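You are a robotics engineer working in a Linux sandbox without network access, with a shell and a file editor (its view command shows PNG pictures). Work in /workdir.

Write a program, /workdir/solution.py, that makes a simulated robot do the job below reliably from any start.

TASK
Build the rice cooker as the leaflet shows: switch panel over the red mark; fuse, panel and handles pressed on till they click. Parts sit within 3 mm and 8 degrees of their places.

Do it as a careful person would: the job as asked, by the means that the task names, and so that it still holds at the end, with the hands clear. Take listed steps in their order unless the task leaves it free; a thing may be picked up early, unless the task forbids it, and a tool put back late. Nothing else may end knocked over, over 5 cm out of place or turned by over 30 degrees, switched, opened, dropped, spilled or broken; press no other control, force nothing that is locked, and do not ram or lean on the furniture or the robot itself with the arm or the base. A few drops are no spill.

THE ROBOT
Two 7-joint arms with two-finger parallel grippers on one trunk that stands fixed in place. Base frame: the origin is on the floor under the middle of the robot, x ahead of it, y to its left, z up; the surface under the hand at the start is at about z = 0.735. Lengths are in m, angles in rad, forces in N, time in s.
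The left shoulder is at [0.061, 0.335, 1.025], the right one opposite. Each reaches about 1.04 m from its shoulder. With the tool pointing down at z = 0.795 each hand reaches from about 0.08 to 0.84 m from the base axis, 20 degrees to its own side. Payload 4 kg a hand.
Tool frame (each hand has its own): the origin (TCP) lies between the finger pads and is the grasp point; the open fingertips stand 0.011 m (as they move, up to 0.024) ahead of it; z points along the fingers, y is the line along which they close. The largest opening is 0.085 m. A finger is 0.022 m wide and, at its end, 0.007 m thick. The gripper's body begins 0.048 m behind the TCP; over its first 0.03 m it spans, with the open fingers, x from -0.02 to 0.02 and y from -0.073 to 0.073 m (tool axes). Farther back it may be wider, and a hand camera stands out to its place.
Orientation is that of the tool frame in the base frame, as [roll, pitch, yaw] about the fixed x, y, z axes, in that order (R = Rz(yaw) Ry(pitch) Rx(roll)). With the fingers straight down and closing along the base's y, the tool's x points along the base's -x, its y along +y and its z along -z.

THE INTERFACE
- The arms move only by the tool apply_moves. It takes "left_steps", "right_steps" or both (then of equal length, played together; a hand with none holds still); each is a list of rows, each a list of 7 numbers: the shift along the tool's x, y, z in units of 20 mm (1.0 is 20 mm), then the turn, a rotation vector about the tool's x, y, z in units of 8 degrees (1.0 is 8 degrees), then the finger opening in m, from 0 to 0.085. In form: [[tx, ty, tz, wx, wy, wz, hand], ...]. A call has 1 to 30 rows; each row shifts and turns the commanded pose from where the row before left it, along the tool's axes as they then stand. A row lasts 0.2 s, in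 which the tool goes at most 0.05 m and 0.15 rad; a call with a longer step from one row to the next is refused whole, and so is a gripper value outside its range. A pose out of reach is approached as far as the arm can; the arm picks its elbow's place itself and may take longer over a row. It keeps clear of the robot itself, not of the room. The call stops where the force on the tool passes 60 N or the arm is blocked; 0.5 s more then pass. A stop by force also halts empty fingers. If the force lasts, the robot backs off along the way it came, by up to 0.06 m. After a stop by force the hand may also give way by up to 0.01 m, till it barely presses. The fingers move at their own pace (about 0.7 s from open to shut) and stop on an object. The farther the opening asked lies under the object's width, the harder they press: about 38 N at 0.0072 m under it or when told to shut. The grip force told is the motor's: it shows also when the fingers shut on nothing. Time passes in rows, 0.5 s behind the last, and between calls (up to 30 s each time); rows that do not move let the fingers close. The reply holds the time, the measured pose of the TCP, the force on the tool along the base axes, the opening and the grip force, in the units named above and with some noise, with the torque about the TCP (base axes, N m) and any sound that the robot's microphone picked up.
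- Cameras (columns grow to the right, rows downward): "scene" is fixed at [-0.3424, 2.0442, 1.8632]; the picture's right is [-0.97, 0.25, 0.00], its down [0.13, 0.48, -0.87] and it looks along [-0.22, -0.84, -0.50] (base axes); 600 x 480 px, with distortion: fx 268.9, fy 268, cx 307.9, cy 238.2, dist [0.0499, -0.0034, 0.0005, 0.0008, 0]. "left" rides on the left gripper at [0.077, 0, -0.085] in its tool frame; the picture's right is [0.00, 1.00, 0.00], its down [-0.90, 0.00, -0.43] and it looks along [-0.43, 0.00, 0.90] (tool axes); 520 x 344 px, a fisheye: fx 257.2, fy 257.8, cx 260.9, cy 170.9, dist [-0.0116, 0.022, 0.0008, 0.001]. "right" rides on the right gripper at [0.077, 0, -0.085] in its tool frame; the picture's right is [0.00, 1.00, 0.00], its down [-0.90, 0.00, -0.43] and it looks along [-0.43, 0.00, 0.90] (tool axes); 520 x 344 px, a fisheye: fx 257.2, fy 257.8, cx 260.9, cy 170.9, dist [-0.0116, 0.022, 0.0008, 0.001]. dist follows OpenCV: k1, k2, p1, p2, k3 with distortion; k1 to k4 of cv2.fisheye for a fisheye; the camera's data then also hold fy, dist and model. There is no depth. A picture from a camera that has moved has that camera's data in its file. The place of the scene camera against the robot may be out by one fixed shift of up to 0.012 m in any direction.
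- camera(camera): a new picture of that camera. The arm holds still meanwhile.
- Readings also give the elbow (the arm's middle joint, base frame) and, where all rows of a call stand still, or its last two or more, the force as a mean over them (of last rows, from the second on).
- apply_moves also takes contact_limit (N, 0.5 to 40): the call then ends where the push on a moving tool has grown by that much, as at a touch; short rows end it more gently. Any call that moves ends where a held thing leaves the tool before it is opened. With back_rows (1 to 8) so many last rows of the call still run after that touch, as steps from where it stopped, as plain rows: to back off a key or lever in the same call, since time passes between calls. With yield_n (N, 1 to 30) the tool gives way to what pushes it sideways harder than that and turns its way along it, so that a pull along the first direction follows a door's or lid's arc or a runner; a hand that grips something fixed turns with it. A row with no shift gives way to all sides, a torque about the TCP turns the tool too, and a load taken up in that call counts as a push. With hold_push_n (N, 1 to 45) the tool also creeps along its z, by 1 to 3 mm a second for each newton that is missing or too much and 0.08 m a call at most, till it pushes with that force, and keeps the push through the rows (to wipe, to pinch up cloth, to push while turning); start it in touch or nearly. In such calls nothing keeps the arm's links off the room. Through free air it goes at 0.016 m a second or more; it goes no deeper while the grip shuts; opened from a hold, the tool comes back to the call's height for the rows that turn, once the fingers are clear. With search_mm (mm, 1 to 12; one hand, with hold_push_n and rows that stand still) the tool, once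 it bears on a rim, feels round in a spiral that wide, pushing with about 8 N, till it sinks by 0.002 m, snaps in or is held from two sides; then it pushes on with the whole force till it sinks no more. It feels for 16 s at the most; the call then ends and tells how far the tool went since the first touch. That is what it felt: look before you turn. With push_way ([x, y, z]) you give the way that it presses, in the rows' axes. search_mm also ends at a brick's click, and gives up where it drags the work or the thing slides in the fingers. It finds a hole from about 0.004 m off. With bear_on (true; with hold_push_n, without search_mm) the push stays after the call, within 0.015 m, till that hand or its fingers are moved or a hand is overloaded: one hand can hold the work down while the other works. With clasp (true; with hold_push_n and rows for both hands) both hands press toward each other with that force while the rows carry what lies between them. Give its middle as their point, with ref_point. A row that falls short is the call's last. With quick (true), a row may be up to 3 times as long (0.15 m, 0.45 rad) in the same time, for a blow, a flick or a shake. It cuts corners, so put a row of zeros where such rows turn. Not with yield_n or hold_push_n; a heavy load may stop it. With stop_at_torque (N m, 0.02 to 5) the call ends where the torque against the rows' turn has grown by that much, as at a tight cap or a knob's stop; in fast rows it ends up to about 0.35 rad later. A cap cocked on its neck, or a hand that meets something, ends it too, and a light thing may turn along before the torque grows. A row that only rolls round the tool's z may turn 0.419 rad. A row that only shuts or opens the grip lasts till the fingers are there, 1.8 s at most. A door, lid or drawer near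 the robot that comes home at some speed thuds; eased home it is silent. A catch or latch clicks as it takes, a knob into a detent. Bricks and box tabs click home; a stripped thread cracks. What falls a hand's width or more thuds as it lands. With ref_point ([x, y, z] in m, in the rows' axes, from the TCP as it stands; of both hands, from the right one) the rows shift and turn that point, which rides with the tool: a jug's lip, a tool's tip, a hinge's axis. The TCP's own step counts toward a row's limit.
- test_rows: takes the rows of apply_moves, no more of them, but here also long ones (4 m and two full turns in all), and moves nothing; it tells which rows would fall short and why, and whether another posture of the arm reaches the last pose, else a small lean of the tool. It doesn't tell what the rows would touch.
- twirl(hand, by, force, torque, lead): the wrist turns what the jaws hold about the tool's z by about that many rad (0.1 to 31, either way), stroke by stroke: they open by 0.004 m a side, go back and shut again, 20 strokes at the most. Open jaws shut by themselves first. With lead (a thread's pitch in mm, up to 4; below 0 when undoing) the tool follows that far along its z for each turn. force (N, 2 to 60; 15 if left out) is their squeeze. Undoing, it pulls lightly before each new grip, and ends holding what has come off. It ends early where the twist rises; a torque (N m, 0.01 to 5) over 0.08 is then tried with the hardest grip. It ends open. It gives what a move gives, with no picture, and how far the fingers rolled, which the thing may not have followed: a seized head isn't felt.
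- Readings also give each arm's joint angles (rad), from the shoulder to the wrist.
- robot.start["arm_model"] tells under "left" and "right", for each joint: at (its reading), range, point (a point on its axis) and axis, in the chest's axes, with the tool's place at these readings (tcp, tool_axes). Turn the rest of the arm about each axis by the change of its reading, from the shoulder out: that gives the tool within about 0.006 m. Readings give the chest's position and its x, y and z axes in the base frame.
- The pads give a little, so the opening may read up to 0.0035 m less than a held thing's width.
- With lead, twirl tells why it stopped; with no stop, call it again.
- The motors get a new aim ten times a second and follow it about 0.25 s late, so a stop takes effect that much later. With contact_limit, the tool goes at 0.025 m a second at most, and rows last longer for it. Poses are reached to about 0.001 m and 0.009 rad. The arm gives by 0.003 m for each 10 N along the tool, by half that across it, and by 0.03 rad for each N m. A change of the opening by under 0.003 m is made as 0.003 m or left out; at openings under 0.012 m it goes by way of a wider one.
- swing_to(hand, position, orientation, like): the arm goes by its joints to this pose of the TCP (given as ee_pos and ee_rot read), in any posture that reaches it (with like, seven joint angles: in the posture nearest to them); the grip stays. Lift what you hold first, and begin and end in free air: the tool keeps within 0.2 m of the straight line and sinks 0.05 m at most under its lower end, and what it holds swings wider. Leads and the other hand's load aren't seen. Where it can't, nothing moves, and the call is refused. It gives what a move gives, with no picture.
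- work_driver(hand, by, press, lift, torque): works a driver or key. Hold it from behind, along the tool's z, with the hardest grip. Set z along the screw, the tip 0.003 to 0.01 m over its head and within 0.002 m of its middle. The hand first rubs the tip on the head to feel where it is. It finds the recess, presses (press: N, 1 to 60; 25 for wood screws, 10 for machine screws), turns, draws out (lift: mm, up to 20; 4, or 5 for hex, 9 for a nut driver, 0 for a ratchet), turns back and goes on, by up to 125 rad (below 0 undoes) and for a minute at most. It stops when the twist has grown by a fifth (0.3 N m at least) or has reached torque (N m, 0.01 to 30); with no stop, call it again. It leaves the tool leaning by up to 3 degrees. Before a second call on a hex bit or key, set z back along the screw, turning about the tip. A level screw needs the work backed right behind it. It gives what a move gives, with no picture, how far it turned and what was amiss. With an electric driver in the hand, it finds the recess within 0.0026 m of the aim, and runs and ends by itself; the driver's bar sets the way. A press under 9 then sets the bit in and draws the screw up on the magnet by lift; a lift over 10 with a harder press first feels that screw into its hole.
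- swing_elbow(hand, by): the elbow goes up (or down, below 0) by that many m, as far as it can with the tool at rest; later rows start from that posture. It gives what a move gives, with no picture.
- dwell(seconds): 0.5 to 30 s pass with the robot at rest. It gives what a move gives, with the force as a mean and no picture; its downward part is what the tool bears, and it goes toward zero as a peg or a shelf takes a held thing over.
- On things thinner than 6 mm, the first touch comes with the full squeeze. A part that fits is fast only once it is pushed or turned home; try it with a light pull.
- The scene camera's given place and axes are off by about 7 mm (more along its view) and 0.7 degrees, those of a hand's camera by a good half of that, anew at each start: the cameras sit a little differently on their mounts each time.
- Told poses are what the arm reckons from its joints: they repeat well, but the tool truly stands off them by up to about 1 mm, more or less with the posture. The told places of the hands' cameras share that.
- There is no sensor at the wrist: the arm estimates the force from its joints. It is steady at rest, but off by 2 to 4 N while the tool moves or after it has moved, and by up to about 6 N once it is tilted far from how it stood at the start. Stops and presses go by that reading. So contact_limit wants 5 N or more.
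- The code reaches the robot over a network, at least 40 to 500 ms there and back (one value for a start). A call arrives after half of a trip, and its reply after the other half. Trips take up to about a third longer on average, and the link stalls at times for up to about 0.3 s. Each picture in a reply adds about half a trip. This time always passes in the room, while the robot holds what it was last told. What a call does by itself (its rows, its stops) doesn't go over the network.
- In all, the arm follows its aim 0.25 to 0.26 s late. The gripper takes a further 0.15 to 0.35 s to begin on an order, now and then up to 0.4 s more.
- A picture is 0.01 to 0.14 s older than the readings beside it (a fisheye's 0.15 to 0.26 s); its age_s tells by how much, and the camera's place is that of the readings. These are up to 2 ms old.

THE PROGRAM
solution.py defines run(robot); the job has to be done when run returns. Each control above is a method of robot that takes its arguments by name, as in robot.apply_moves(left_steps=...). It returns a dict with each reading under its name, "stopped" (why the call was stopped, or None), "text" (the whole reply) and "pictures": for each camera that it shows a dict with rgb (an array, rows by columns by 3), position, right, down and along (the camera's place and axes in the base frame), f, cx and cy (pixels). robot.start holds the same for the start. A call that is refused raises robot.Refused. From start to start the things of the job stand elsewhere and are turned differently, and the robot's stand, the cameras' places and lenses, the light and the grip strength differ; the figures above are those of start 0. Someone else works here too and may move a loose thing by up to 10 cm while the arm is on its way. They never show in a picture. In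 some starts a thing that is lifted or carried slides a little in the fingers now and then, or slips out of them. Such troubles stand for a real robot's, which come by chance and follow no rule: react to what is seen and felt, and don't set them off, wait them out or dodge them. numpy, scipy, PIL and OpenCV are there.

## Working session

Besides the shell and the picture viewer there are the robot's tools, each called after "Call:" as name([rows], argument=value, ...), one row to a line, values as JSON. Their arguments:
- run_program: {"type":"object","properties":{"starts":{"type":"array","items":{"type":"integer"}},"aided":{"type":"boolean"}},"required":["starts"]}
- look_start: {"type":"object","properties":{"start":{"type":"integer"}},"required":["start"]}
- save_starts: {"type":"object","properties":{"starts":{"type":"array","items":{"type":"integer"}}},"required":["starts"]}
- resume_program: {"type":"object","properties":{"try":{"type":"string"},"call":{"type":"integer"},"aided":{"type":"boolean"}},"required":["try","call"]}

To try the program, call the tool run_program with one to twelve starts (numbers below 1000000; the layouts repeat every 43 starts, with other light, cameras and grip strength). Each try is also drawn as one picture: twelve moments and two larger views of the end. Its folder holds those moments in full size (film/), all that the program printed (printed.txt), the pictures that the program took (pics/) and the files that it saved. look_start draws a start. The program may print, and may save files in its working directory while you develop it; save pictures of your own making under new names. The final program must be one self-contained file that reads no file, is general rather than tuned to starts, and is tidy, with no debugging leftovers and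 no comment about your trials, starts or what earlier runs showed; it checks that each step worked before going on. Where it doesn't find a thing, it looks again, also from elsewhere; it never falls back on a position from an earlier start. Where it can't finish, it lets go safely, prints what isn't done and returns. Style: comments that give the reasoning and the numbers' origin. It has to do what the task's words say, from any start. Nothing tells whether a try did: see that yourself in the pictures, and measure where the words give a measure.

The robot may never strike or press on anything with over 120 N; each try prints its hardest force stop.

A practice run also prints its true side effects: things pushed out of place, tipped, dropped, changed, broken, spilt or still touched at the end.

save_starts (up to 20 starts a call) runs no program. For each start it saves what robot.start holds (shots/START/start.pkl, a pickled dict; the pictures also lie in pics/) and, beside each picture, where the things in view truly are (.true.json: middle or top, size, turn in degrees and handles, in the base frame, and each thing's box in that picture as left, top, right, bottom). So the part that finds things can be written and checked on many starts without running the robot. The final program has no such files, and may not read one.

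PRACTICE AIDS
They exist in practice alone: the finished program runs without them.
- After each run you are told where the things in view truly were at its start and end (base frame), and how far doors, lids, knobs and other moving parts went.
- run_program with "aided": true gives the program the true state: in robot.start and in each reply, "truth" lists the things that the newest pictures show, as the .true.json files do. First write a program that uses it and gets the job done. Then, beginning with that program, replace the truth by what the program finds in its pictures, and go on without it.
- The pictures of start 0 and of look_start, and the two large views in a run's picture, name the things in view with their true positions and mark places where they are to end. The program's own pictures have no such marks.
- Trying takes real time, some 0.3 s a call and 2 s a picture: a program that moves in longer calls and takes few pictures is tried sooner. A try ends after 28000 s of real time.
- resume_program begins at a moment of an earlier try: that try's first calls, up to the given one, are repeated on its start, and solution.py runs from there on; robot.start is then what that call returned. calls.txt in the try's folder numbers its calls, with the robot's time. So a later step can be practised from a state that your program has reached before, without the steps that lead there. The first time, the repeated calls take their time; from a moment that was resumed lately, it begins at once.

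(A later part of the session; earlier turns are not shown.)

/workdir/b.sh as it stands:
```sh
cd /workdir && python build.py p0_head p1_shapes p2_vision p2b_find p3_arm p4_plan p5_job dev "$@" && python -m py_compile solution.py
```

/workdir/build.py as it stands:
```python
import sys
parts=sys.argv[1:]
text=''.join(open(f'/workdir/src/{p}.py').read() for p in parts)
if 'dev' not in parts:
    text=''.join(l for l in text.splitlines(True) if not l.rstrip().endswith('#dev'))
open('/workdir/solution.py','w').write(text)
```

```bash
cd /workdir && cut -c1-220 runs/041_start262/dev.txt | grep -v "^ centre\|faces True" | head -90
```

```text
[293] t=538 heating plate down right w52 [668. -95. 767.] h107 l9 -> [410.   5. 735.] h107 l0
  check  (4)
  [300] loose plate 0.83/179 d[0.5 0.3 0. ] r[-0.   0.  -0.1] | t-e [-0.2 -0.3  0.2] tilt 8
  [305] load plate 0.86/119 d[-1.2  0.3  0.2] r[ 0.5 -0.8 -0.3] | t-e [-0.2  0.2  0.1] tilt 8
  [310] load plate 0.87/120 d[-0.3  0.   0.5] r[ 0.6 -0.  -0.2] | t-e [ 0.5 -0.  -0.8] tilt 0
  lower -0.0 False
  [316] loose plate 0.80/182 d[ 0.  -0.7  0. ] r[ 0.   0.  -0.5] | t-e [-0.  -0.3  0.5] tilt 0
  check spring 0.51/49 (7)
  [324] host base 0.84/318 d[ 0.2 -0.2  0. ] r[0.  0.  0.5] | t-e [-1.  0.  0.] tilt 0
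  [324] seat post 0.95/63 d[0.4 0.7 0. ] r[0. 0. 0.] | t-e [-0.2 -0.3  0. ] tilt 0
  check  (7)
  [331] host base 0.87/123 d[ 0.5 -0.1  0. ] r[0.  0.  0.1] | t-e [-1.5  0.1  0. ] tilt 0
  [331] seat post 0.86/63 d[0.3 0.7 0. ] r[0. 0. 0.] | t-e [-0.5 -1.   0. ] tilt 0
  check spring 0.22/49 (5)
  [338] host base 0.78/413 d[-0.2 -0.1  0. ] r[ 0.   0.  -0.2] | t-e [-1.3  0.2  0. ] tilt 0
  [338] seat post 0.88/64 d[0.5 0.3 0. ] r[0. 0. 0.] | t-e [-1.2 -0.2  0. ] tilt 0
  check spring 0.34/50 (6)
  [345] host base 0.74/353 d[0.  0.1 0. ] r[0.  0.  0.1] | t-e [-1.3  0.1  0. ] tilt 0
  [345] seat spring 0.33/49 d[1.8 0.9 0. ] r[0. 0. 0.] | t-e [1.9 1.2 4. ] tilt 44
[345] t=625 sensor spring SEAT right w16 [ 662. -141.  757.] h159 l0 -> [ 660. -142.  751.] h159 l0
  check  (4)
  [352] loose spring 0.57/42 d[1.3 3.5 0. ] r[0. 0. 0.] | t-e [ 0.6 -2.3  4. ] tilt 44
the fingers did not close on the sensor spring; looking again
   still shell [   0.83 1449.  ]
  [377] still base 0.74/3074 d[-0.2  0.1  0. ] r[ 0.  0. -0.] | t-e [-1.1 -0.1  0. ] tilt 0
   still inner pot [  0.85 750.  ]
   still lid [  0.95 548.  ]
   still switch panel [  0.97 585.  ]
   still side handle [  0.95 438.  ]
   still side handle [  0.85 377.  ]
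   still pot sensor [  0.81 233.  ]
   still sensor spring [  0.54 221.  ]
   still heating plate [  0.82 954.  ]
  search sensor spring [(0.57, 663, -139, 757, 0), (0.23, 399, 8, 741, 0), (0.19, 479, -184, 743, 90), (0.16, 479, -123, 743, 90)]
   still shell [   0.82 1638.  ]
  [397] still base 0.76/3174 d[ 0.  -0.1  0. ] r[ 0.  0. -0.] | t-e [-1.2  0.   0. ] tilt 0
   still inner pot [   0.83 1039.  ]
   still lid [  0.98 710.  ]
   still switch panel [  0.93 562.  ]
   still side handle [  0.89 436.  ]
   still side handle [  0.88 429.  ]
   still pot sensor [  0.78 404.  ]
   still heating plate [  0.84 963.  ]
  search sensor spring [(0.58, 663, -139, 757, 0), (0.33, 872, -404, 743, 90), (0.27, 478, -470, 743, 90), (0.19, 898, -389, 743, 90)]
the sensor spring is not in sight; looking again
   still shell [   0.81 1651.  ]
  [419] still base 0.75/3272 d[-0.2  0.1  0. ] r[ 0.  0. -0.] | t-e [-0.9 -0.1  0. ] tilt 0
   still inner pot [  0.77 855.  ]
   still lid [  0.93 674.  ]
   still switch panel [  0.92 562.  ]
   still side handle [  0.92 468.  ]
   still side handle [  0.84 392.  ]
   still pot sensor [  0.82 313.  ]
   still heating plate [  0.81 990.  ]
  search sensor spring [(0.65, 664, -138, 757, 0), (0.25, 480, -501, 743, 90), (0.2, 625, -516, 743, 90), (0.2, 598, -516, 743, 90)]
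  found sensor spring 0.65 [ 664. -138.  757.] [0. 0. 1.]
  check  (4)
  pluck 0.0168
  [434] load spring 0.26/47 d[0.  0.3 0. ] r[-0. -0. -0.] | t-e [-4.6 -0.2 -1.1] tilt 37
  lower 3.5 True
  [440] loose spring 0.73/49 d[ 0.3 -0.8  0. ] r[0. 0. 0.] | t-e [-0.3 -0.2  0. ] tilt 0
the sensor spring was not upright in its seat; looking again
   still shell [   0.77 1218.  ]
  [463] still base 0.76/2622 d[-0.   0.3  0. ] r[ 0.   0.  -0.2] | t-e [-0.9 -0.4  0. ] tilt 0
   still inner pot [  0.8 667. ]
   still lid [  0.96 595.  ]
   still switch panel [  0.86 562.  ]
   still side handle [  0.81 451.  ]
   still side handle [  0.92 492.  ]
   still pot sensor [  0.68 261.  ]
   still heating plate [  0.85 938.  ]
   still sensor spring [  0.68 247.  ]
[463] t=856 sensor spring SEAT right w16 [550. -16. 741.] h90 l0 -> [ 660. -142.  751.] h84 l0
  check  (5)
  [471] loose spring 0.82/49 d[0.1 0.1 0. ] r[0. 0. 0.] | t-e [-0.4 -0.2  0. ] tilt 0
  [476] load spring 0.59/46 d[-0.  -0.3  0. ] r[-0. -0.  0.] | t-e [0.2 0.6 0.2] tilt 0
  [481] load spring 0.76/46 d[-0.  -0.2 -0. ] r[-0. -0.  0.] | t-e [0.8 0.4 0.1] tilt 0
  [481] host base 0.79/477 d[ 0.6 -0.1  0. ] r[0.  0.  0.1] | t-e [-1.5 -0.3  0. ] tilt 0
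  lower 0.8 False
  [488] host base 0.83/607 d[ 0. -0.  0.] r[0.  0.  0.1] | t-e [-1.5 -0.3  0. ] tilt 0
  [488] seat spring 0.67/49 d[ 0.5 -0.3  0. ] r[0. 0. 0.] | t-e [0. 0. 0.] tilt 0
[488] t=909 heating plate SEAT right w52 [410.   3. 745.] h77 l0 -> [ 661. -142.  755.] h39 l0
  check  (2)
  [496] loose plate 0.78/170 d[-0.1  1.   0. ] r[-0.  -0.   0.1] | t-e [-0.3 -0.2  0.5] tilt 0
  [501] load plate 0.82/126 d[-0.7  0.2  0.5] r[ 0.1 -0.4 -0.4] | t-e [ 0.6  0.1 -1.1] tilt 0
  [506] load plate 0.89/126 d[ 0.3  0.1 -0.1] r[-0.4  0.4  0.1] | t-e [ 0.9  0.3 -0.5] tilt 0
  [506] host base 0.80/113 d[ 0.2 -0.2  0. ] r[ 0.  0. -0.] | t-e [-1.8 -0.1  0. ] tilt 0
  lower 0.7 False
  [513] host base 0.71/217 d[-0.2 -0.1  0. ] r[0.  0.  0.2] | t-e [-1.6 -0.   0. ] tilt 0
  [513] seat plate 0.79/176 d[ 0.  -0.5  0. ] r[ 0.   0.  -0.4] | t-e [-0.6  0.4 -0.2] tilt 0
```

```bash
cd /workdir && sh b.sh && rm -rf src_041 && cp -r src src_041 && cat g.sh && cat fin.py | head -40
```

```text
python f.py "$@" | grep -v "load post\|load fuse\|load handle\|load sensor\|load panel\|load arm\|load spring\|^The rice" | sed 's/np.float64//g; s/  */ /g; s/; looking again//' | cut -c1-150 | awk '/^\[/{h=$0;next}{if(h){print h;h=""};print}'
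# exact end offsets from the aided truth: each part's axis against the base's
import sys,glob,pickle,numpy as np
for a in sys.argv[1:]:
  run,_,st=a.partition(':')
  for d in sorted(glob.glob(f'/workdir/runs/{int(run):03d}_start{st or "*"}')):
    L=pickle.load(open(d+'/log.pkl','rb')); last={}
    for name,kw,r in L:
        if name=='camera':
            for t in r.get('truth') or []: last[t['name']]=t
    if 'rice cooker base' not in last: continue
    b=np.array(last['rice cooker base']['centre']); out=[]
    for n in ('heating plate','pot sensor','rice cooker shell','inner pot','rice cooker lid'):
        t=last[n]; c=np.array(t['centre'])
        if 'shell' in n:
            y=np.radians(t['yaw']); c=c+.0095*np.array([-np.sin(y),np.cos(y),0])
        out.append(f"{n.split()[-1]} {np.round((c-b)[:2]*1000,1)} {np.linalg.norm((c-b)[:2])*1000:.1f}")
    print(d.split('/')[-1],' | '.join(out))
```

Call:
run_program(starts=[268,269,270,271,272,273,274,275,276,277], aided=true)

```text
start 268: the program ran to its end; ended at 1317 s after 742 calls; force stops 0; side effects: none; picture: runs/042_start268/film.png
truly, at the start (base frame, m): rice cooker base middle [0.612, -0.104, 0.748], turned -93.0 degrees; ceramic post middle [0.745, -0.114, 0.746], turned 4.0 degrees; ceramic post middle [0.499, -0.056, 0.746], turned -108.0 degrees; ceramic post middle [0.413, 0.121, 0.746], turned -72.0 degrees; switch arm middle [0.379, -0.111, 0.739], turned 108.0 degrees; sensor spring middle [0.583, -0.222, 0.741], turned 7.0 degrees; heating plate middle [0.53, 0.161, 0.745], turned -90.0 degrees; pot sensor middle [0.699, -0.234, 0.743], turned -168.0 degrees; rice cooker shell middle [0.701, 0.13, 0.785], turned -90.0 degrees; inner pot middle [0.681,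 -0.389, 0.78], turned -89.0 degrees; rice cooker lid middle [0.373, -0.345, 0.756], turned 82.0 degrees; thermal fuse middle [0.761, -0.274, 0.741], turned 11.0 degrees; switch panel middle [0.481, -0.171, 0.743], turned -98.0 degrees; side handle middle [0.538, 0.034, 0.744], turned -8.0 degrees; side handle middle [0.507, -0.249, 0.744], turned 106.0 degrees; steel thumb nut middle [0.535, 0.313, 0.741], turned -90.0 degrees
truly, at the end (base frame, m): rice cooker base middle [0.613, -0.104, 0.748], turned -92.0 degrees; rice cooker shell middle [0.604, -0.103, 0.801], turned -93.0 degrees; inner pot middle [0.614, -0.103, 0.818], turned -93.0 degrees; rice cooker lid middle [0.613, -0.103, 0.877], turned 80.0 degrees; switch panel middle [0.522, -0.099, 0.787], turned -92.0 degrees; motor end bell middle [0.525, 0.393, 0.754], turned 0.0 degrees; motor stator middle [0.525, 0.478, 0.753], turned 0.0 degrees; steel thumb nut middle [0.48, 0.313, 0.741], turned -90.0 degrees; steel thumb nut middle [0.535, 0.313, 0.741], turned -90.0 degrees; front fan guard middle [0.7, 0.371, 0.754], turned 0.0 degrees; motor rotor middle [0.755, 0.508, 0.8], turned -90.0 degrees; guard cap middle [0.755, 0.581, 0.742], turned -90.0 degrees
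end 742 1317 left 0

start 269: the program ran to its end; ended at 805 s after 392 calls; force stops 0; side effects: none; picture: runs/042_start269/film.png
truly, at the start (base frame, m): rice cooker base middle [0.604, -0.101, 0.748], turned -96.0 degrees; ceramic post middle [0.459, -0.013, 0.746], turned -115.0 degrees; ceramic post middle [0.359, -0.005, 0.746], turned 171.0 degrees; ceramic post middle [0.341, 0.048, 0.746], turned 10.0 degrees; switch arm middle [0.745, -0.028, 0.739], turned 33.0 degrees; sensor spring middle [0.436, 0.05, 0.741], turned 142.0 degrees; heating plate middle [0.527, 0.15, 0.745], turned -92.0 degrees; pot sensor middle [0.743, -0.223, 0.743], turned -6.0 degrees; rice cooker shell middle [0.701, 0.13, 0.785], turned -90.0 degrees; inner pot middle [0.681, -0.348, 0.78], turned -81.0 degrees; rice cooker lid middle [0.366, -0.244, 0.756], turned -75.0 degrees; thermal fuse middle [0.735, -0.103, 0.741], turned 80.0 degrees; switch panel middle [0.739, -0.171, 0.743], turned 28.0 degrees; side handle middle [0.447, -0.086, 0.744], turned -55.0 degrees; side handle middle [0.556, 0.046, 0.744], turned 35.0 degrees; steel thumb nut middle [0.535, 0.313, 0.741], turned -90.0 degrees
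truly, at the end (base frame, m): rice cooker base middle [0.604, -0.101, 0.748], turned -96.0 degrees; ceramic post middle [0.646, -0.105, 0.754], turned -122.0 degrees; ceramic post middle [0.587, -0.062, 0.754], turned 165.0 degrees; ceramic post middle [0.579, -0.135, 0.754], turned 5.0 degrees; switch arm middle [0.757, 0.029, 0.743], turned -137.0 degrees; sensor spring middle [0.436, 0.05, 0.741], turned 142.0 degrees; heating plate middle [0.527, 0.15, 0.745], turned -92.0 degrees; pot sensor middle [0.743, -0.223, 0.743], turned -6.0 degrees; rice cooker shell middle [0.701, 0.13, 0.785], turned -90.0 degrees; inner pot middle [0.681, -0.348, 0.78], turned -81.0 degrees; rice cooker lid middle [0.366, -0.244, 0.756], turned -75.0 degrees; thermal fuse middle [0.622, -0.141, 0.751], turned 84.0 degrees; switch panel middle [0.739, -0.171, 0.743], turned 28.0 degrees; side handle middle [0.447, -0.086, 0.744], turned -55.0 degrees; side handle middle [0.556, 0.046, 0.744], turned 35.0 degrees; motor end bell middle [0.525, 0.393, 0.754], turned 0.0 degrees
end 392 805 left 10

start 270: the program ran to its end; ended at 1417 s after 816 calls; force stops 0; side effects: none; picture: runs/042_start270/film.png
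truly, at the start (base frame, m): rice cooker base middle [0.592, -0.158, 0.748], turned -180.0 degrees; ceramic post middle [0.445, -0.194, 0.746], turned -64.0 degrees; ceramic post middle [0.737, -0.147, 0.746], turned -16.0 degrees; ceramic post middle [0.608, 0.024, 0.746], turned 43.0 degrees; switch arm middle [0.609, -0.285, 0.739], turned -101.0 degrees; sensor spring middle [0.707, -0.075, 0.741], turned -131.0 degrees; heating plate middle [0.504, 0.144, 0.745], turned -57.0 degrees; rice cooker shell middle [0.741, 0.09, 0.785], turned -93.0 degrees; inner pot middle [0.765, -0.41, 0.78], turned -90.0 degrees; rice cooker lid middle [0.586, -0.444, 0.756], turned 96.0 degrees; thermal fuse middle [0.711, -0.259, 0.741], turned 17.0 degrees; switch panel middle [0.51, -0.289, 0.743], turned 104.0 degrees; side handle middle [0.55, 0.004, 0.744], turned 166.0 degrees; side handle middle [0.457, -0.097, 0.744], turned 97.0 degrees; steel thumb nut middle [0.53, 0.263, 0.741], turned -90.0 degrees; steel thumb nut middle [0.585, 0.263, 0.741], turned -90.0 degrees
truly, at the end (base frame, m): rice cooker base middle [0.593, -0.158, 0.748], turned -180.0 degrees; heating plate middle [0.593, -0.158, 0.764], turned -59.0 degrees; rice cooker shell middle [0.593, -0.149, 0.801], turned -180.0 degrees; inner pot middle [0.593, -0.159, 0.818], turned -89.0 degrees; rice cooker lid middle [0.594, -0.159, 0.877], turned 96.0 degrees; switch panel middle [0.593, -0.067, 0.787], turned -179.0 degrees; side handle middle [0.499, -0.159, 0.83], turned -180.0 degrees; motor end bell middle [0.575, 0.343, 0.754], turned 0.0 degrees; motor stator middle [0.575, 0.428, 0.753], turned 0.0 degrees; front fan guard middle [0.75, 0.321, 0.754], turned 0.0 degrees; motor rotor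 middle [0.805, 0.458, 0.8], turned -90.0 degrees; guard cap middle [0.805, 0.531, 0.742], turned -90.0 degrees
end 816 1417 left 0

start 271: the program ran to its end; ended at 1276 s after 750 calls; force stops 0; side effects: none; picture: runs/042_start271/film.png
truly, at the start (base frame, m): rice cooker base middle [0.652, -0.105, 0.748], turned -90.0 degrees; ceramic post middle [0.384, 0.031, 0.746], turned 150.0 degrees; ceramic post middle [0.538, -0.181, 0.746], turned -27.0 degrees; ceramic post middle [0.606, 0.006, 0.746], turned 176.0 degrees; switch arm middle [0.617, -0.332, 0.739], turned 41.0 degrees; sensor spring middle [0.766, -0.157, 0.741], turned 143.0 degrees; heating plate middle [0.568, 0.156, 0.745], turned -81.0 degrees; pot sensor middle [0.694, -0.235, 0.743], turned -88.0 degrees; rice cooker shell middle [0.742, 0.124, 0.785], turned -90.0 degrees; inner pot middle [0.761, -0.358, 0.78], turned -88.0 degrees; rice cooker lid middle [0.438, -0.372, 0.756], turned -155.0 degrees; thermal fuse middle [0.788, -0.01, 0.741], turned 48.0 degrees; switch panel middle [0.802, -0.058, 0.743], turned 152.0 degrees; side handle middle [0.536, -0.015, 0.744], turned 169.0 degrees; side handle middle [0.444, 0.01, 0.744], turned -60.0 degrees; steel thumb nut middle [0.53, 0.313, 0.741], turned -90.0 degrees
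truly, at the end (base frame, m): rice cooker base middle [0.652, -0.105, 0.748], turned -90.0 degrees; heating plate middle [0.653, -0.106, 0.764], turned -90.0 degrees; rice cooker shell middle [0.645, -0.106, 0.801], turned -89.0 degrees; inner pot middle [0.653, -0.106, 0.818], turned -87.0 degrees; rice cooker lid middle [0.654, -0.106, 0.877], turned -154.0 degrees; switch panel middle [0.562, -0.108, 0.787], turned -89.0 degrees; side handle middle [0.656, -0.2, 0.83], turned 90.0 degrees; motor end bell middle [0.575, 0.393, 0.754], turned 0.0 degrees; motor stator middle [0.575, 0.478, 0.753], turned 0.0 degrees; steel thumb nut middle [0.53, 0.313, 0.741], turned -90.0 degrees; steel thumb nut middle [0.585, 0.313, 0.741], turned -90.0 degrees; front fan guard middle [0.75, 0.371, 0.754], turned 0.0 degrees; motor rotor middle [0.805, 0.508, 0.8], turned -90.0 degrees; guard cap middle [0.805, 0.581, 0.742], turned -90.0 degrees
end 750 1276 left 0

start 272: the program ran to its end; ended at 1368 s after 806 calls; force stops 0; side effects: none; picture: runs/042_start272/film.png
truly, at the start (base frame, m): rice cooker base middle [0.614, -0.205, 0.748], turned -90.0 degrees; ceramic post middle [0.498, -0.085, 0.746], turned 113.0 degrees; ceramic post middle [0.554, -0.322, 0.746], turned 152.0 degrees; ceramic post middle [0.501, -0.038, 0.746], turned -69.0 degrees; switch arm middle [0.482, -0.226, 0.739], turned 0.0 degrees; sensor spring middle [0.502, -0.141, 0.741], turned -49.0 degrees; heating plate middle [0.444, 0.093, 0.745], turned -3.0 degrees; pot sensor middle [0.658, -0.334, 0.743], turned 120.0 degrees; rice cooker shell middle [0.673, 0.048, 0.785], turned -93.0 degrees; inner pot middle [0.715, -0.46, 0.78], turned -90.0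 degrees; rice cooker lid middle [0.535, -0.441, 0.756], turned -86.0 degrees; thermal fuse middle [0.757, -0.209, 0.741], turned -174.0 degrees; switch panel middle [0.409, -0.266, 0.743], turned -20.0 degrees; side handle middle [0.39, -0.179, 0.744], turned -18.0 degrees; side handle middle [0.383, -0.396, 0.744], turned 21.0 degrees; steel thumb nut middle [0.48, 0.213, 0.741], turned -90.0 degrees
truly, at the end (base frame, m): rice cooker base middle [0.615, -0.205, 0.748], turned -90.0 degrees; rice cooker shell middle [0.606, -0.205, 0.801], turned -90.0 degrees; inner pot middle [0.615, -0.205, 0.818], turned -89.0 degrees; rice cooker lid middle [0.616, -0.205, 0.877], turned -86.0 degrees; switch panel middle [0.524, -0.205, 0.787], turned -90.0 degrees; side handle middle [0.615, -0.11, 0.83], turned -90.0 degrees; motor end bell middle [0.525, 0.293, 0.754], turned 0.0 degrees; motor stator middle [0.525, 0.378, 0.753], turned 0.0 degrees; steel thumb nut middle [0.535, 0.213, 0.741], turned -90.0 degrees; front fan guard middle [0.7, 0.271, 0.754], turned 0.0 degrees; motor rotor middle [0.755, 0.408, 0.8], turned -90.0 degrees; guard cap middle [0.755, 0.481, 0.742], turned -90.0 degrees
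end 806 1368 left 0

start 273: the program ran to its end; ended at 1272 s after 707 calls; force stops 0; side effects: none; picture: runs/042_start273/film.png
truly, at the start (base frame, m): rice cooker base middle [0.621, -0.103, 0.748], turned -89.0 degrees; ceramic post middle [0.448, 0.011, 0.746], turned 86.0 degrees; ceramic post middle [0.543, 0.22, 0.746], turned -87.0 degrees; ceramic post middle [0.559, 0.182, 0.746], turned -36.0 degrees; switch arm middle [0.483, -0.255, 0.739], turned -4.0 degrees; sensor spring middle [0.757, -0.133, 0.741], turned -12.0 degrees; heating plate middle [0.443, 0.198, 0.745], turned -164.0 degrees; pot sensor middle [0.743, -0.233, 0.743], turned 13.0 degrees; rice cooker shell middle [0.701, 0.13, 0.785], turned -90.0 degrees; inner pot middle [0.693, -0.385, 0.78], turned -90.0 degrees; rice cooker lid middle [0.339, -0.332, 0.756], turned 101.0 degrees; thermal fuse middle [0.494, 0.013, 0.741], turned -24.0 degrees; switch panel middle [0.383, -0.135, 0.743], turned -33.0 degrees; side handle middle [0.599, -0.246, 0.744], turned 79.0 degrees; side handle middle [0.499, 0.063, 0.744], turned 121.0 degrees; steel thumb nut middle [0.535, 0.313, 0.741], turned -90.0 degrees
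truly, at the end (base frame, m): rice cooker base middle [0.621, -0.104, 0.748], turned -89.0 degrees; heating plate middle [0.622, -0.104, 0.764], turned 151.0 degrees; rice cooker shell middle [0.612, -0.104, 0.801], turned -89.0 degrees; inner pot middle [0.622, -0.105, 0.818], turned -89.0 degrees; rice cooker lid middle [0.622, -0.104, 0.877], turned 72.0 degrees; switch panel middle [0.53, -0.106, 0.787], turned -89.0 degrees; motor end bell middle [0.525, 0.393, 0.754], turned 0.0 degrees; motor stator middle [0.525, 0.478, 0.753], turned 0.0 degrees; steel thumb nut middle [0.535, 0.313, 0.741], turned -90.0 degrees; front fan guard middle [0.7, 0.371, 0.754], turned 0.0 degrees; motor rotor middle [0.755, 0.508, 0.8], turned -90.0 degrees; guard cap middle [0.755, 0.581, 0.742], turned -90.0 degrees
end 707 1272 left 0

start 274: the program ran to its end; ended at 1414 s after 832 calls; force stops 0; side effects: none; picture: runs/042_start274/film.png
truly, at the start (base frame, m): rice cooker base middle [0.626, -0.11, 0.748], turned -110.0 degrees; ceramic post middle [0.465, 0.028, 0.746], turned -145.0 degrees; ceramic post middle [0.355, -0.145, 0.746], turned 2.0 degrees; ceramic post middle [0.438, -0.008, 0.746], turned 123.0 degrees; switch arm middle [0.491, -0.207, 0.739], turned -4.0 degrees; sensor spring middle [0.524, -0.274, 0.741], turned -144.0 degrees; heating plate middle [0.433, 0.155, 0.745], turned 141.0 degrees; rice cooker shell middle [0.688, 0.123, 0.785], turned -93.0 degrees; inner pot middle [0.715, -0.36, 0.78], turned -90.0 degrees; rice cooker lid middle [0.534, -0.388, 0.756], turned 96.0 degrees; thermal fuse middle [0.748, -0.252, 0.741], turned 4.0 degrees; switch panel middle [0.417, -0.303, 0.743], turned 165.0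 degrees; side handle middle [0.415, -0.163, 0.744], turned -160.0 degrees; side handle middle [0.384, -0.222, 0.744], turned 112.0 degrees; steel thumb nut middle [0.48, 0.313, 0.741], turned -90.0 degrees; steel thumb nut middle [0.535, 0.313, 0.741], turned -90.0 degrees
truly, at the end (base frame, m): rice cooker base middle [0.625, -0.111, 0.748], turned -110.0 degrees; heating plate middle [0.625, -0.111, 0.764], turned 130.0 degrees; pot sensor middle [0.626, -0.111, 0.771], turned 20.0 degrees; rice cooker shell middle [0.617, -0.107, 0.801], turned -111.0 degrees; inner pot middle [0.626, -0.111, 0.818], turned -95.0 degrees; rice cooker lid middle [0.625, -0.111, 0.877], turned 91.0 degrees; switch panel middle [0.54, -0.078, 0.787], turned -110.0 degrees; side handle middle [0.591, -0.199, 0.83], turned -111.0 degrees; side handle middle [0.659, -0.022, 0.83], turned 70.0 degrees; motor end bell middle [0.525, 0.393, 0.754], turned 0.0 degrees; motor stator middle [0.525, 0.478, 0.753], turned 0.0 degrees; steel thumb nut middle [0.48, 0.313, 0.741], turned -90.0 degrees; steel thumb nut middle [0.535, 0.313, 0.741], turned -90.0 degrees; front fan guard middle [0.7, 0.371, 0.754], turned 0.0 degrees; motor rotor middle [0.755, 0.508, 0.8], turned -90.0 degrees; guard cap middle [0.755, 0.581, 0.742], turned -90.0 degrees
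end 832 1414 left 0

start 275: the program ran to its end; ended at 1152 s after 666 calls; force stops 0; side effects: none; picture: runs/042_start275/film.png
truly, at the start (base frame, m): rice cooker base middle [0.666, -0.112, 0.748], turned -89.0 degrees; ceramic post middle [0.49, -0.132, 0.746], turned -75.0 degrees; ceramic post middle [0.651, -0.24, 0.746], turned 107.0 degrees; ceramic post middle [0.563, 0.143, 0.746], turned -20.0 degrees; switch arm middle [0.488, -0.205, 0.739], turned 100.0 degrees; sensor spring middle [0.542, -0.127, 0.741], turned 159.0 degrees; heating plate middle [0.405, 0.065, 0.745], turned 156.0 degrees; pot sensor middle [0.808, -0.206, 0.743], turned 136.0 degrees; rice cooker shell middle [0.751, 0.13, 0.785], turned -90.0 degrees; inner pot middle [0.752, -0.363, 0.78], turned -97.0 degrees; rice cooker lid middle [0.538, -0.362, 0.756], turned -171.0 degrees; thermal fuse middle [0.525, -0.068, 0.741], turned 157.0 degrees; switch panel middle [0.806, -0.077, 0.743], turned -43.0 degrees; side handle middle [0.403, -0.185, 0.744], turned 87.0 degrees; side handle middle [0.596, -0.233, 0.744], turned -101.0 degrees; steel thumb nut middle [0.53, 0.313, 0.741], turned -90.0 degrees
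truly, at the end (base frame, m): rice cooker base middle [0.667, -0.111, 0.748], turned -89.0 degrees; heating plate middle [0.668, -0.111, 0.764], turned 151.0 degrees; rice cooker shell middle [0.659, -0.111, 0.801], turned -89.0 degrees; inner pot middle [0.668, -0.11, 0.818], turned -97.0 degrees; rice cooker lid middle [0.669, -0.111, 0.877], turned -169.0 degrees; switch panel middle [0.577, -0.113, 0.787], turned -89.0 degrees; side handle middle [0.666, -0.016, 0.83], turned 92.0 degrees; side handle middle [0.671, -0.205, 0.83], turned -89.0 degrees; motor end bell middle [0.575, 0.393, 0.754], turned 0.0 degrees; motor stator middle [0.575, 0.478, 0.753], turned 0.0 degrees; front fan guard middle [0.75, 0.371, 0.754], turned 0.0 degrees; motor rotor middle [0.805, 0.508, 0.8], turned -90.0 degrees; guard cap middle [0.805, 0.581, 0.742], turned -90.0 degrees
end 666 1152 left 0

start 276: the program ran to its end; ended at 1419 s after 770 calls; force stops 0; side effects: none; picture: runs/042_start276/film.png
truly, at the start (base frame, m): rice cooker base middle [0.605, -0.125, 0.748], turned -88.0 degrees; ceramic post middle [0.413, -0.096, 0.746], turned 7.0 degrees; ceramic post middle [0.717, -0.147, 0.746], turned 165.0 degrees; ceramic post middle [0.629, 0.016, 0.746], turned 65.0 degrees; switch arm middle [0.356, -0.239, 0.739], turned -116.0 degrees; sensor spring middle [0.415, 0.001, 0.741], turned -160.0 degrees; heating plate middle [0.314, 0.062, 0.745], turned -93.0 degrees; pot sensor middle [0.705, 0.012, 0.743], turned 78.0 degrees; rice cooker shell middle [0.685, 0.152, 0.785], turned -85.0 degrees; inner pot middle [0.715, -0.36, 0.78], turned -90.0 degrees; rice cooker lid middle [0.513, -0.373, 0.756], turned -99.0 degrees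; switch panel middle [0.538, 0.015, 0.743], turned 82.0 degrees; side handle middle [0.481, -0.137, 0.744], turned 14.0 degrees; side handle middle [0.451, -0.195, 0.744], turned -100.0 degrees; steel thumb nut middle [0.535, 0.313, 0.741], turned -90.0 degrees; steel thumb nut middle [0.48, 0.313, 0.741], turned -90.0 degrees
truly, at the end (base frame, m): rice cooker base middle [0.606, -0.125, 0.748], turned -88.0 degrees; switch arm middle [0.578, -0.126, 0.747], turned -88.0 degrees; heating plate middle [0.607, -0.125, 0.764], turned -87.0 degrees; pot sensor middle [0.606, -0.124, 0.771], turned 84.0 degrees; rice cooker shell middle [0.597, -0.125, 0.801], turned -87.0 degrees; inner pot middle [0.606, -0.124, 0.818], turned -87.0 degrees; rice cooker lid middle [0.606, -0.125, 0.877], turned -97.0 degrees; switch panel middle [0.515, -0.129, 0.787], turned -87.0 degrees; side handle middle [0.602, -0.03, 0.83], turned 93.0 degrees; side handle middle [0.611, -0.219, 0.83], turned -88.0 degrees; motor end bell middle [0.525, 0.393, 0.754], turned 0.0 degrees; motor stator middle [0.525, 0.478, 0.753], turned 0.0 degrees; front fan guard middle [0.7, 0.371, 0.754], turned 0.0 degrees; motor rotor middle [0.755, 0.508, 0.8], turned -90.0 degrees; guard cap middle [0.755, 0.581, 0.742], turned -90.0 degrees
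end 770 1419 left 0

start 277: the program ran to its end; ended at 1479 s after 767 calls; force stops 0; side effects: none; picture: runs/042_start277/film.png
truly, at the start (base frame, m): rice cooker base middle [0.693, -0.103, 0.748], turned -174.0 degrees; ceramic post middle [0.392, -0.198, 0.746], turned 97.0 degrees; ceramic post middle [0.458, -0.192, 0.746], turned 125.0 degrees; ceramic post middle [0.385, -0.107, 0.746], turned -118.0 degrees; switch arm middle [0.571, -0.324, 0.739], turned 98.0 degrees; sensor spring middle [0.57, -0.149, 0.741], turned 157.0 degrees; heating plate middle [0.453, 0.183, 0.745], turned 63.0 degrees; pot sensor middle [0.526, -0.055, 0.743], turned 17.0 degrees; rice cooker shell middle [0.695, 0.127, 0.785], turned -91.0 degrees; inner pot middle [0.707, -0.358, 0.78], turned -89.0 degrees; rice cooker lid middle [0.435, -0.397, 0.756], turned 92.0 degrees; thermal fuse middle [0.66, -0.239, 0.741], turned 31.0 degrees; switch panel middle [0.54, -0.226, 0.743], turned 44.0 degrees; side handle middle [0.486, 0.061, 0.744], turned 150.0 degrees; side handle middle [0.467, -0.085, 0.744], turned -178.0 degrees; steel thumb nut middle [0.48, 0.313, 0.741], turned -90.0 degrees
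truly, at the end (base frame, m): rice cooker base middle [0.694, -0.103, 0.748], turned -174.0 degrees; rice cooker shell middle [0.693, -0.093, 0.801], turned -175.0 degrees; inner pot middle [0.694, -0.102, 0.818], turned -83.0 degrees; rice cooker lid middle [0.693, -0.102, 0.877], turned -158.0 degrees; switch panel middle [0.685, -0.011, 0.787], turned -174.0 degrees; side handle middle [0.788, -0.094, 0.83], turned -175.0 degrees; side handle middle [0.599, -0.111, 0.83], turned -175.0 degrees; motor end bell middle [0.525, 0.393, 0.754], turned 0.0 degrees; motor stator middle [0.525, 0.478, 0.753], turned 0.0 degrees; front fan guard middle [0.7, 0.371, 0.754], turned 0.0 degrees; motor rotor middle [0.755, 0.508, 0.8], turned -90.0 degrees; guard cap middle [0.755, 0.581, 0.742], turned -90.0 degrees
end 767 1478 left 0
```

```bash
cd /workdir && python fin.py 42; cut -c1-200 runs/042_start269/dev.txt | grep -v "^ centre\|faces True\|  still \|mark\|load post" | sed -n 25,110p
```

```text
042_start268 plate [1. 1.] 1.4 | sensor [1. 0.] 1.0 | shell [0.5 0.5] 0.7 | pot [1. 1.] 1.4 | lid [0. 1.] 1.0
042_start269 plate [-77. 251.] 262.5 | sensor [ 139. -122.] 184.9 | shell [106.5 231. ] 254.4 | pot [  77. -247.] 258.7 | lid [-238. -143.] 277.7
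042_start270 plate [0. 0.] 0.0 | sensor [-1.  0.] 1.0 | shell [ 0.  -0.5] 0.5 | pot [ 0. -1.] 1.0 | lid [ 1. -1.] 1.4
042_start271 plate [ 1. -1.] 1.4 | sensor [ 1. -2.] 2.2 | shell [ 2.5 -0.8] 2.6 | pot [ 1. -1.] 1.4 | lid [ 2. -1.] 2.2
042_start272 plate [0. 0.] 0.0 | sensor [1. 0.] 1.0 | shell [0.5 0. ] 0.5 | pot [0. 0.] 0.0 | lid [1. 0.] 1.0
042_start273 plate [1. 0.] 1.0 | sensor [1. 0.] 1.0 | shell [0.5 0.2] 0.5 | pot [ 1. -1.] 1.4 | lid [1. 0.] 1.0
042_start274 plate [0. 0.] 0.0 | sensor [1. 0.] 1.0 | shell [0.9 0.6] 1.1 | pot [1. 0.] 1.0 | lid [0. 0.] 0.0
042_start275 plate [1. 0.] 1.0 | sensor [0. 0.] 0.0 | shell [1.5 0.2] 1.5 | pot [1. 1.] 1.4 | lid [2. 0.] 2.0
042_start276 plate [1. 0.] 1.0 | sensor [0. 1.] 1.0 | shell [0.5 0.5] 0.7 | pot [0. 1.] 1.0 | lid [0. 0.] 0.0
042_start277 plate [0. 0.] 0.0 | sensor [0. 0.] 0.0 | shell [-0.2  0.5] 0.6 | pot [0. 1.] 1.0 | lid [-1.  1.] 1.4
  check  (6)
  [113] loose fuse 0.97/60 d[0.4 0.  0. ] r[ 0.   0.  -0.3] | t-e [0.  0.3 0. ] tilt 90
the fingers met something over the thermal fuse; looking again
  [136] still base 0.89/2486 d[-0.3 -0.1  0. ] r[ 0.   0.  -0.1] | t-e [-0.1 -0.1  0. ] tilt 0
  search thermal fuse [(0.93, 731, -72, 741, 90), (0.68, 730, -72, 743, 0), (0.41, 729, -77, 748, 90), (0.36, 428, -121, 741, 90)]
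  found thermal fuse 0.93 [731. -72. 741.] [0. 1. 0.]
  check  (4)
  [142] loose fuse 1.00/49 d[-0.8 -0.7  0. ] r[-0.   0.  -1.4] | t-e [1.5 0.8 0. ] tilt 90
[142] t=290 thermal fuse down right w26 [731. -73. 741.] h167 l7 -> [354.  -5. 741.] h137 l7
  check  (6)
  [150] loose fuse 0.97/60 d[0.8 0.5 0. ] r[0.  0.  0.4] | t-e [0.7 0.3 0. ] tilt 90
  [155] load fuse 0.92/60 d[ 0.   0.1 -0. ] r[-0.  -0.   0.1] | t-e [-0.1  0.1 -0.6] tilt 90
  [160] load fuse 0.93/60 d[ 0.  -0.1 -0. ] r[-0.  -0.   0.2] | t-e [ 0.1 -0.2 -0.3] tilt 90
  lower 1.1 False
  [167] loose fuse 0.98/60 d[-0.1 -0.7  0. ] r[ 0.  -0.  -0.1] | t-e [ 0.1 -0.3 -0. ] tilt 90
  check  (1)
  [175] loose fuse 1.00/43 d[-0.2  0.5  0. ] r[0.  0.  0.1] | t-e [ 0.3 -0.9 -0. ] tilt 90
[175] t=353 thermal fuse down right w26 [360. -10. 741.] h137 l40 -> [360. -10. 735.] h120 l50
  check  (3)
  [184] loose fuse 1.00/60 d[ 1.8 -1.3  0. ] r[-0.  0. -2.] | t-e [-1.5  0.5 -0. ] tilt 90
  [189] load fuse 0.95/60 d[ 0.  -0.2  0. ] r[-0.  -0.  -0.1] | t-e [-1.6  0.8  1.2] tilt 90
  [192] load fuse 0.95/60 d[ 0.  -0.3 -0. ] r[ 0.  -0.  -0.1] | t-e [-0.6  0.8  0.9] tilt 2
  lower 2.1 True
  [198] loose fuse 0.98/60 d[ 0.5 -0.4  0. ] r[ 0.  0. -0.] | t-e [ 0.5 -0.6  0. ] tilt 0
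  check  (5)
  [207] loose fuse 0.94/72 d[ 0.2 -0.8  0. ] r[ 0.   0.  -0.8] | t-e [0.2 0.2 0. ] tilt 0
[207] t=411 thermal fuse SEAT right w12 [361. -11. 743.] h29 l0 -> [ 622. -141.  743.] h84 l0
  check  (3)
  [216] loose fuse 1.00/53 d[-0.3 -0.1  0. ] r[0.  0.  0.7] | t-e [0.6 0.3 0. ] tilt 0
  [222] load fuse 0.98/42 d[ 0.  -0.2 -0. ] r[ 0.  -0.   0.1] | t-e [0.1 0.9 0.5] tilt 0
  [228] load fuse 0.67/42 d[-0.  -0.2 -0. ] r[-0.  -0.   0.1] | t-e [-0.1  0.5  2.3] tilt 0
  [228] host base 0.90/194 d[0. 0. 0.] r[0.  0.  0.1] | t-e [-0.1 -0.1  0. ] tilt 0
  lower 4.5 True
  [234] load fuse 0.69/42 d[ 0.  -0.2  0. ] r[-0.  -0.   0.1] | t-e [-0.4  0.4  2. ] tilt 0
  [234] host base 0.85/194 d[ 0.3 -0.2  0. ] r[ 0.  0. -0.] | t-e [-0.4  0.1  0. ] tilt 0
  slide 2
  lower 7.7 True
  lower 7.5 True
  lower 7.6 True
  lower 4.4 True
  trial [0.  0.9]
  push 14 False
    [247] apply_moves  {'heard': 'snap'}
  push 18 True
[251] t=500 switch arm down left w22 [730.  -4. 739.] h-73 l14 -> [360. 150. 735.] h-163 l14
  check  (1)
  [259] loose arm 0.00/0 d[ 4.  -3.7  0. ] r[ 0.   0.  -4.1] | t-e [-2.3  4.6  0. ] tilt 0
  [264] load arm 0.00/0 d[0. 0. 0.] r[0. 0. 0.] | t-e [0.1 1.3 0.5] tilt 0
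    [265] apply_moves stopped in row 3 (left hand): the held thing left the tool; the commanded pose is now the measured one {'open': (0.0139, 0.0847)}
the switch arm has slipped out of the fingers; looking again
  [289] still base 0.87/2903 d[-0.2  0.1  0. ] r[ 0.   0.  -0.2] | t-e [-0.2 -0.   0. ] tilt 0
  search switch arm [(0.78, 732, 16, 745, 81), (0.58, 794, 63, 739, 0), (0.5, 789, 58, 739, 0), (0.34, 607, 125, 758, 0)]
  found switch arm 0.78 [732.  16. 745.] [1. 0. 0.]
no grip could bring the switch arm to its seat; looking again
  [309] still base 0.89/2665 d[-0.1 -0.1  0. ] r[0.  0.  0.1] | t-e [-0.1  0.1  0. ] tilt 0
no grip could bring the switch arm to its seat; looking again
  [329] still base 0.86/2931 d[ 0.2 -0.3  0. ] r[ 0.   0.  -0.1] | t-e [-0.3  0.4  0. ] tilt 0
no grip could bring the switch arm to its seat; looking again
  [350] still base 0.88/2671 d[-0.4  0.4  0. ] r[ 0.  0. -0.] | t-e [ 0.1 -0.   0. ] tilt 0
no grip could bring the switch arm to its seat; looking again
  [370] still base 0.87/2934 d[ 0.4 -0.2  0. ] r[0.  0.  0.1] | t-e [-0.2  0.1  0. ] tilt 0
no grip could bring the switch arm to its seat; looking again
  [391] still base 0.89/2660 d[-0.3 -0.   0. ] r[ 0.  0. -0.] | t-e [0.  0.2 0. ] tilt 0
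no grip could bring the switch arm to its seat; looking again
Not mounted: switch arm, sensor spring, heating plate, pot sensor, shell, side handle, side handle, switch panel, inner pot, lid
```

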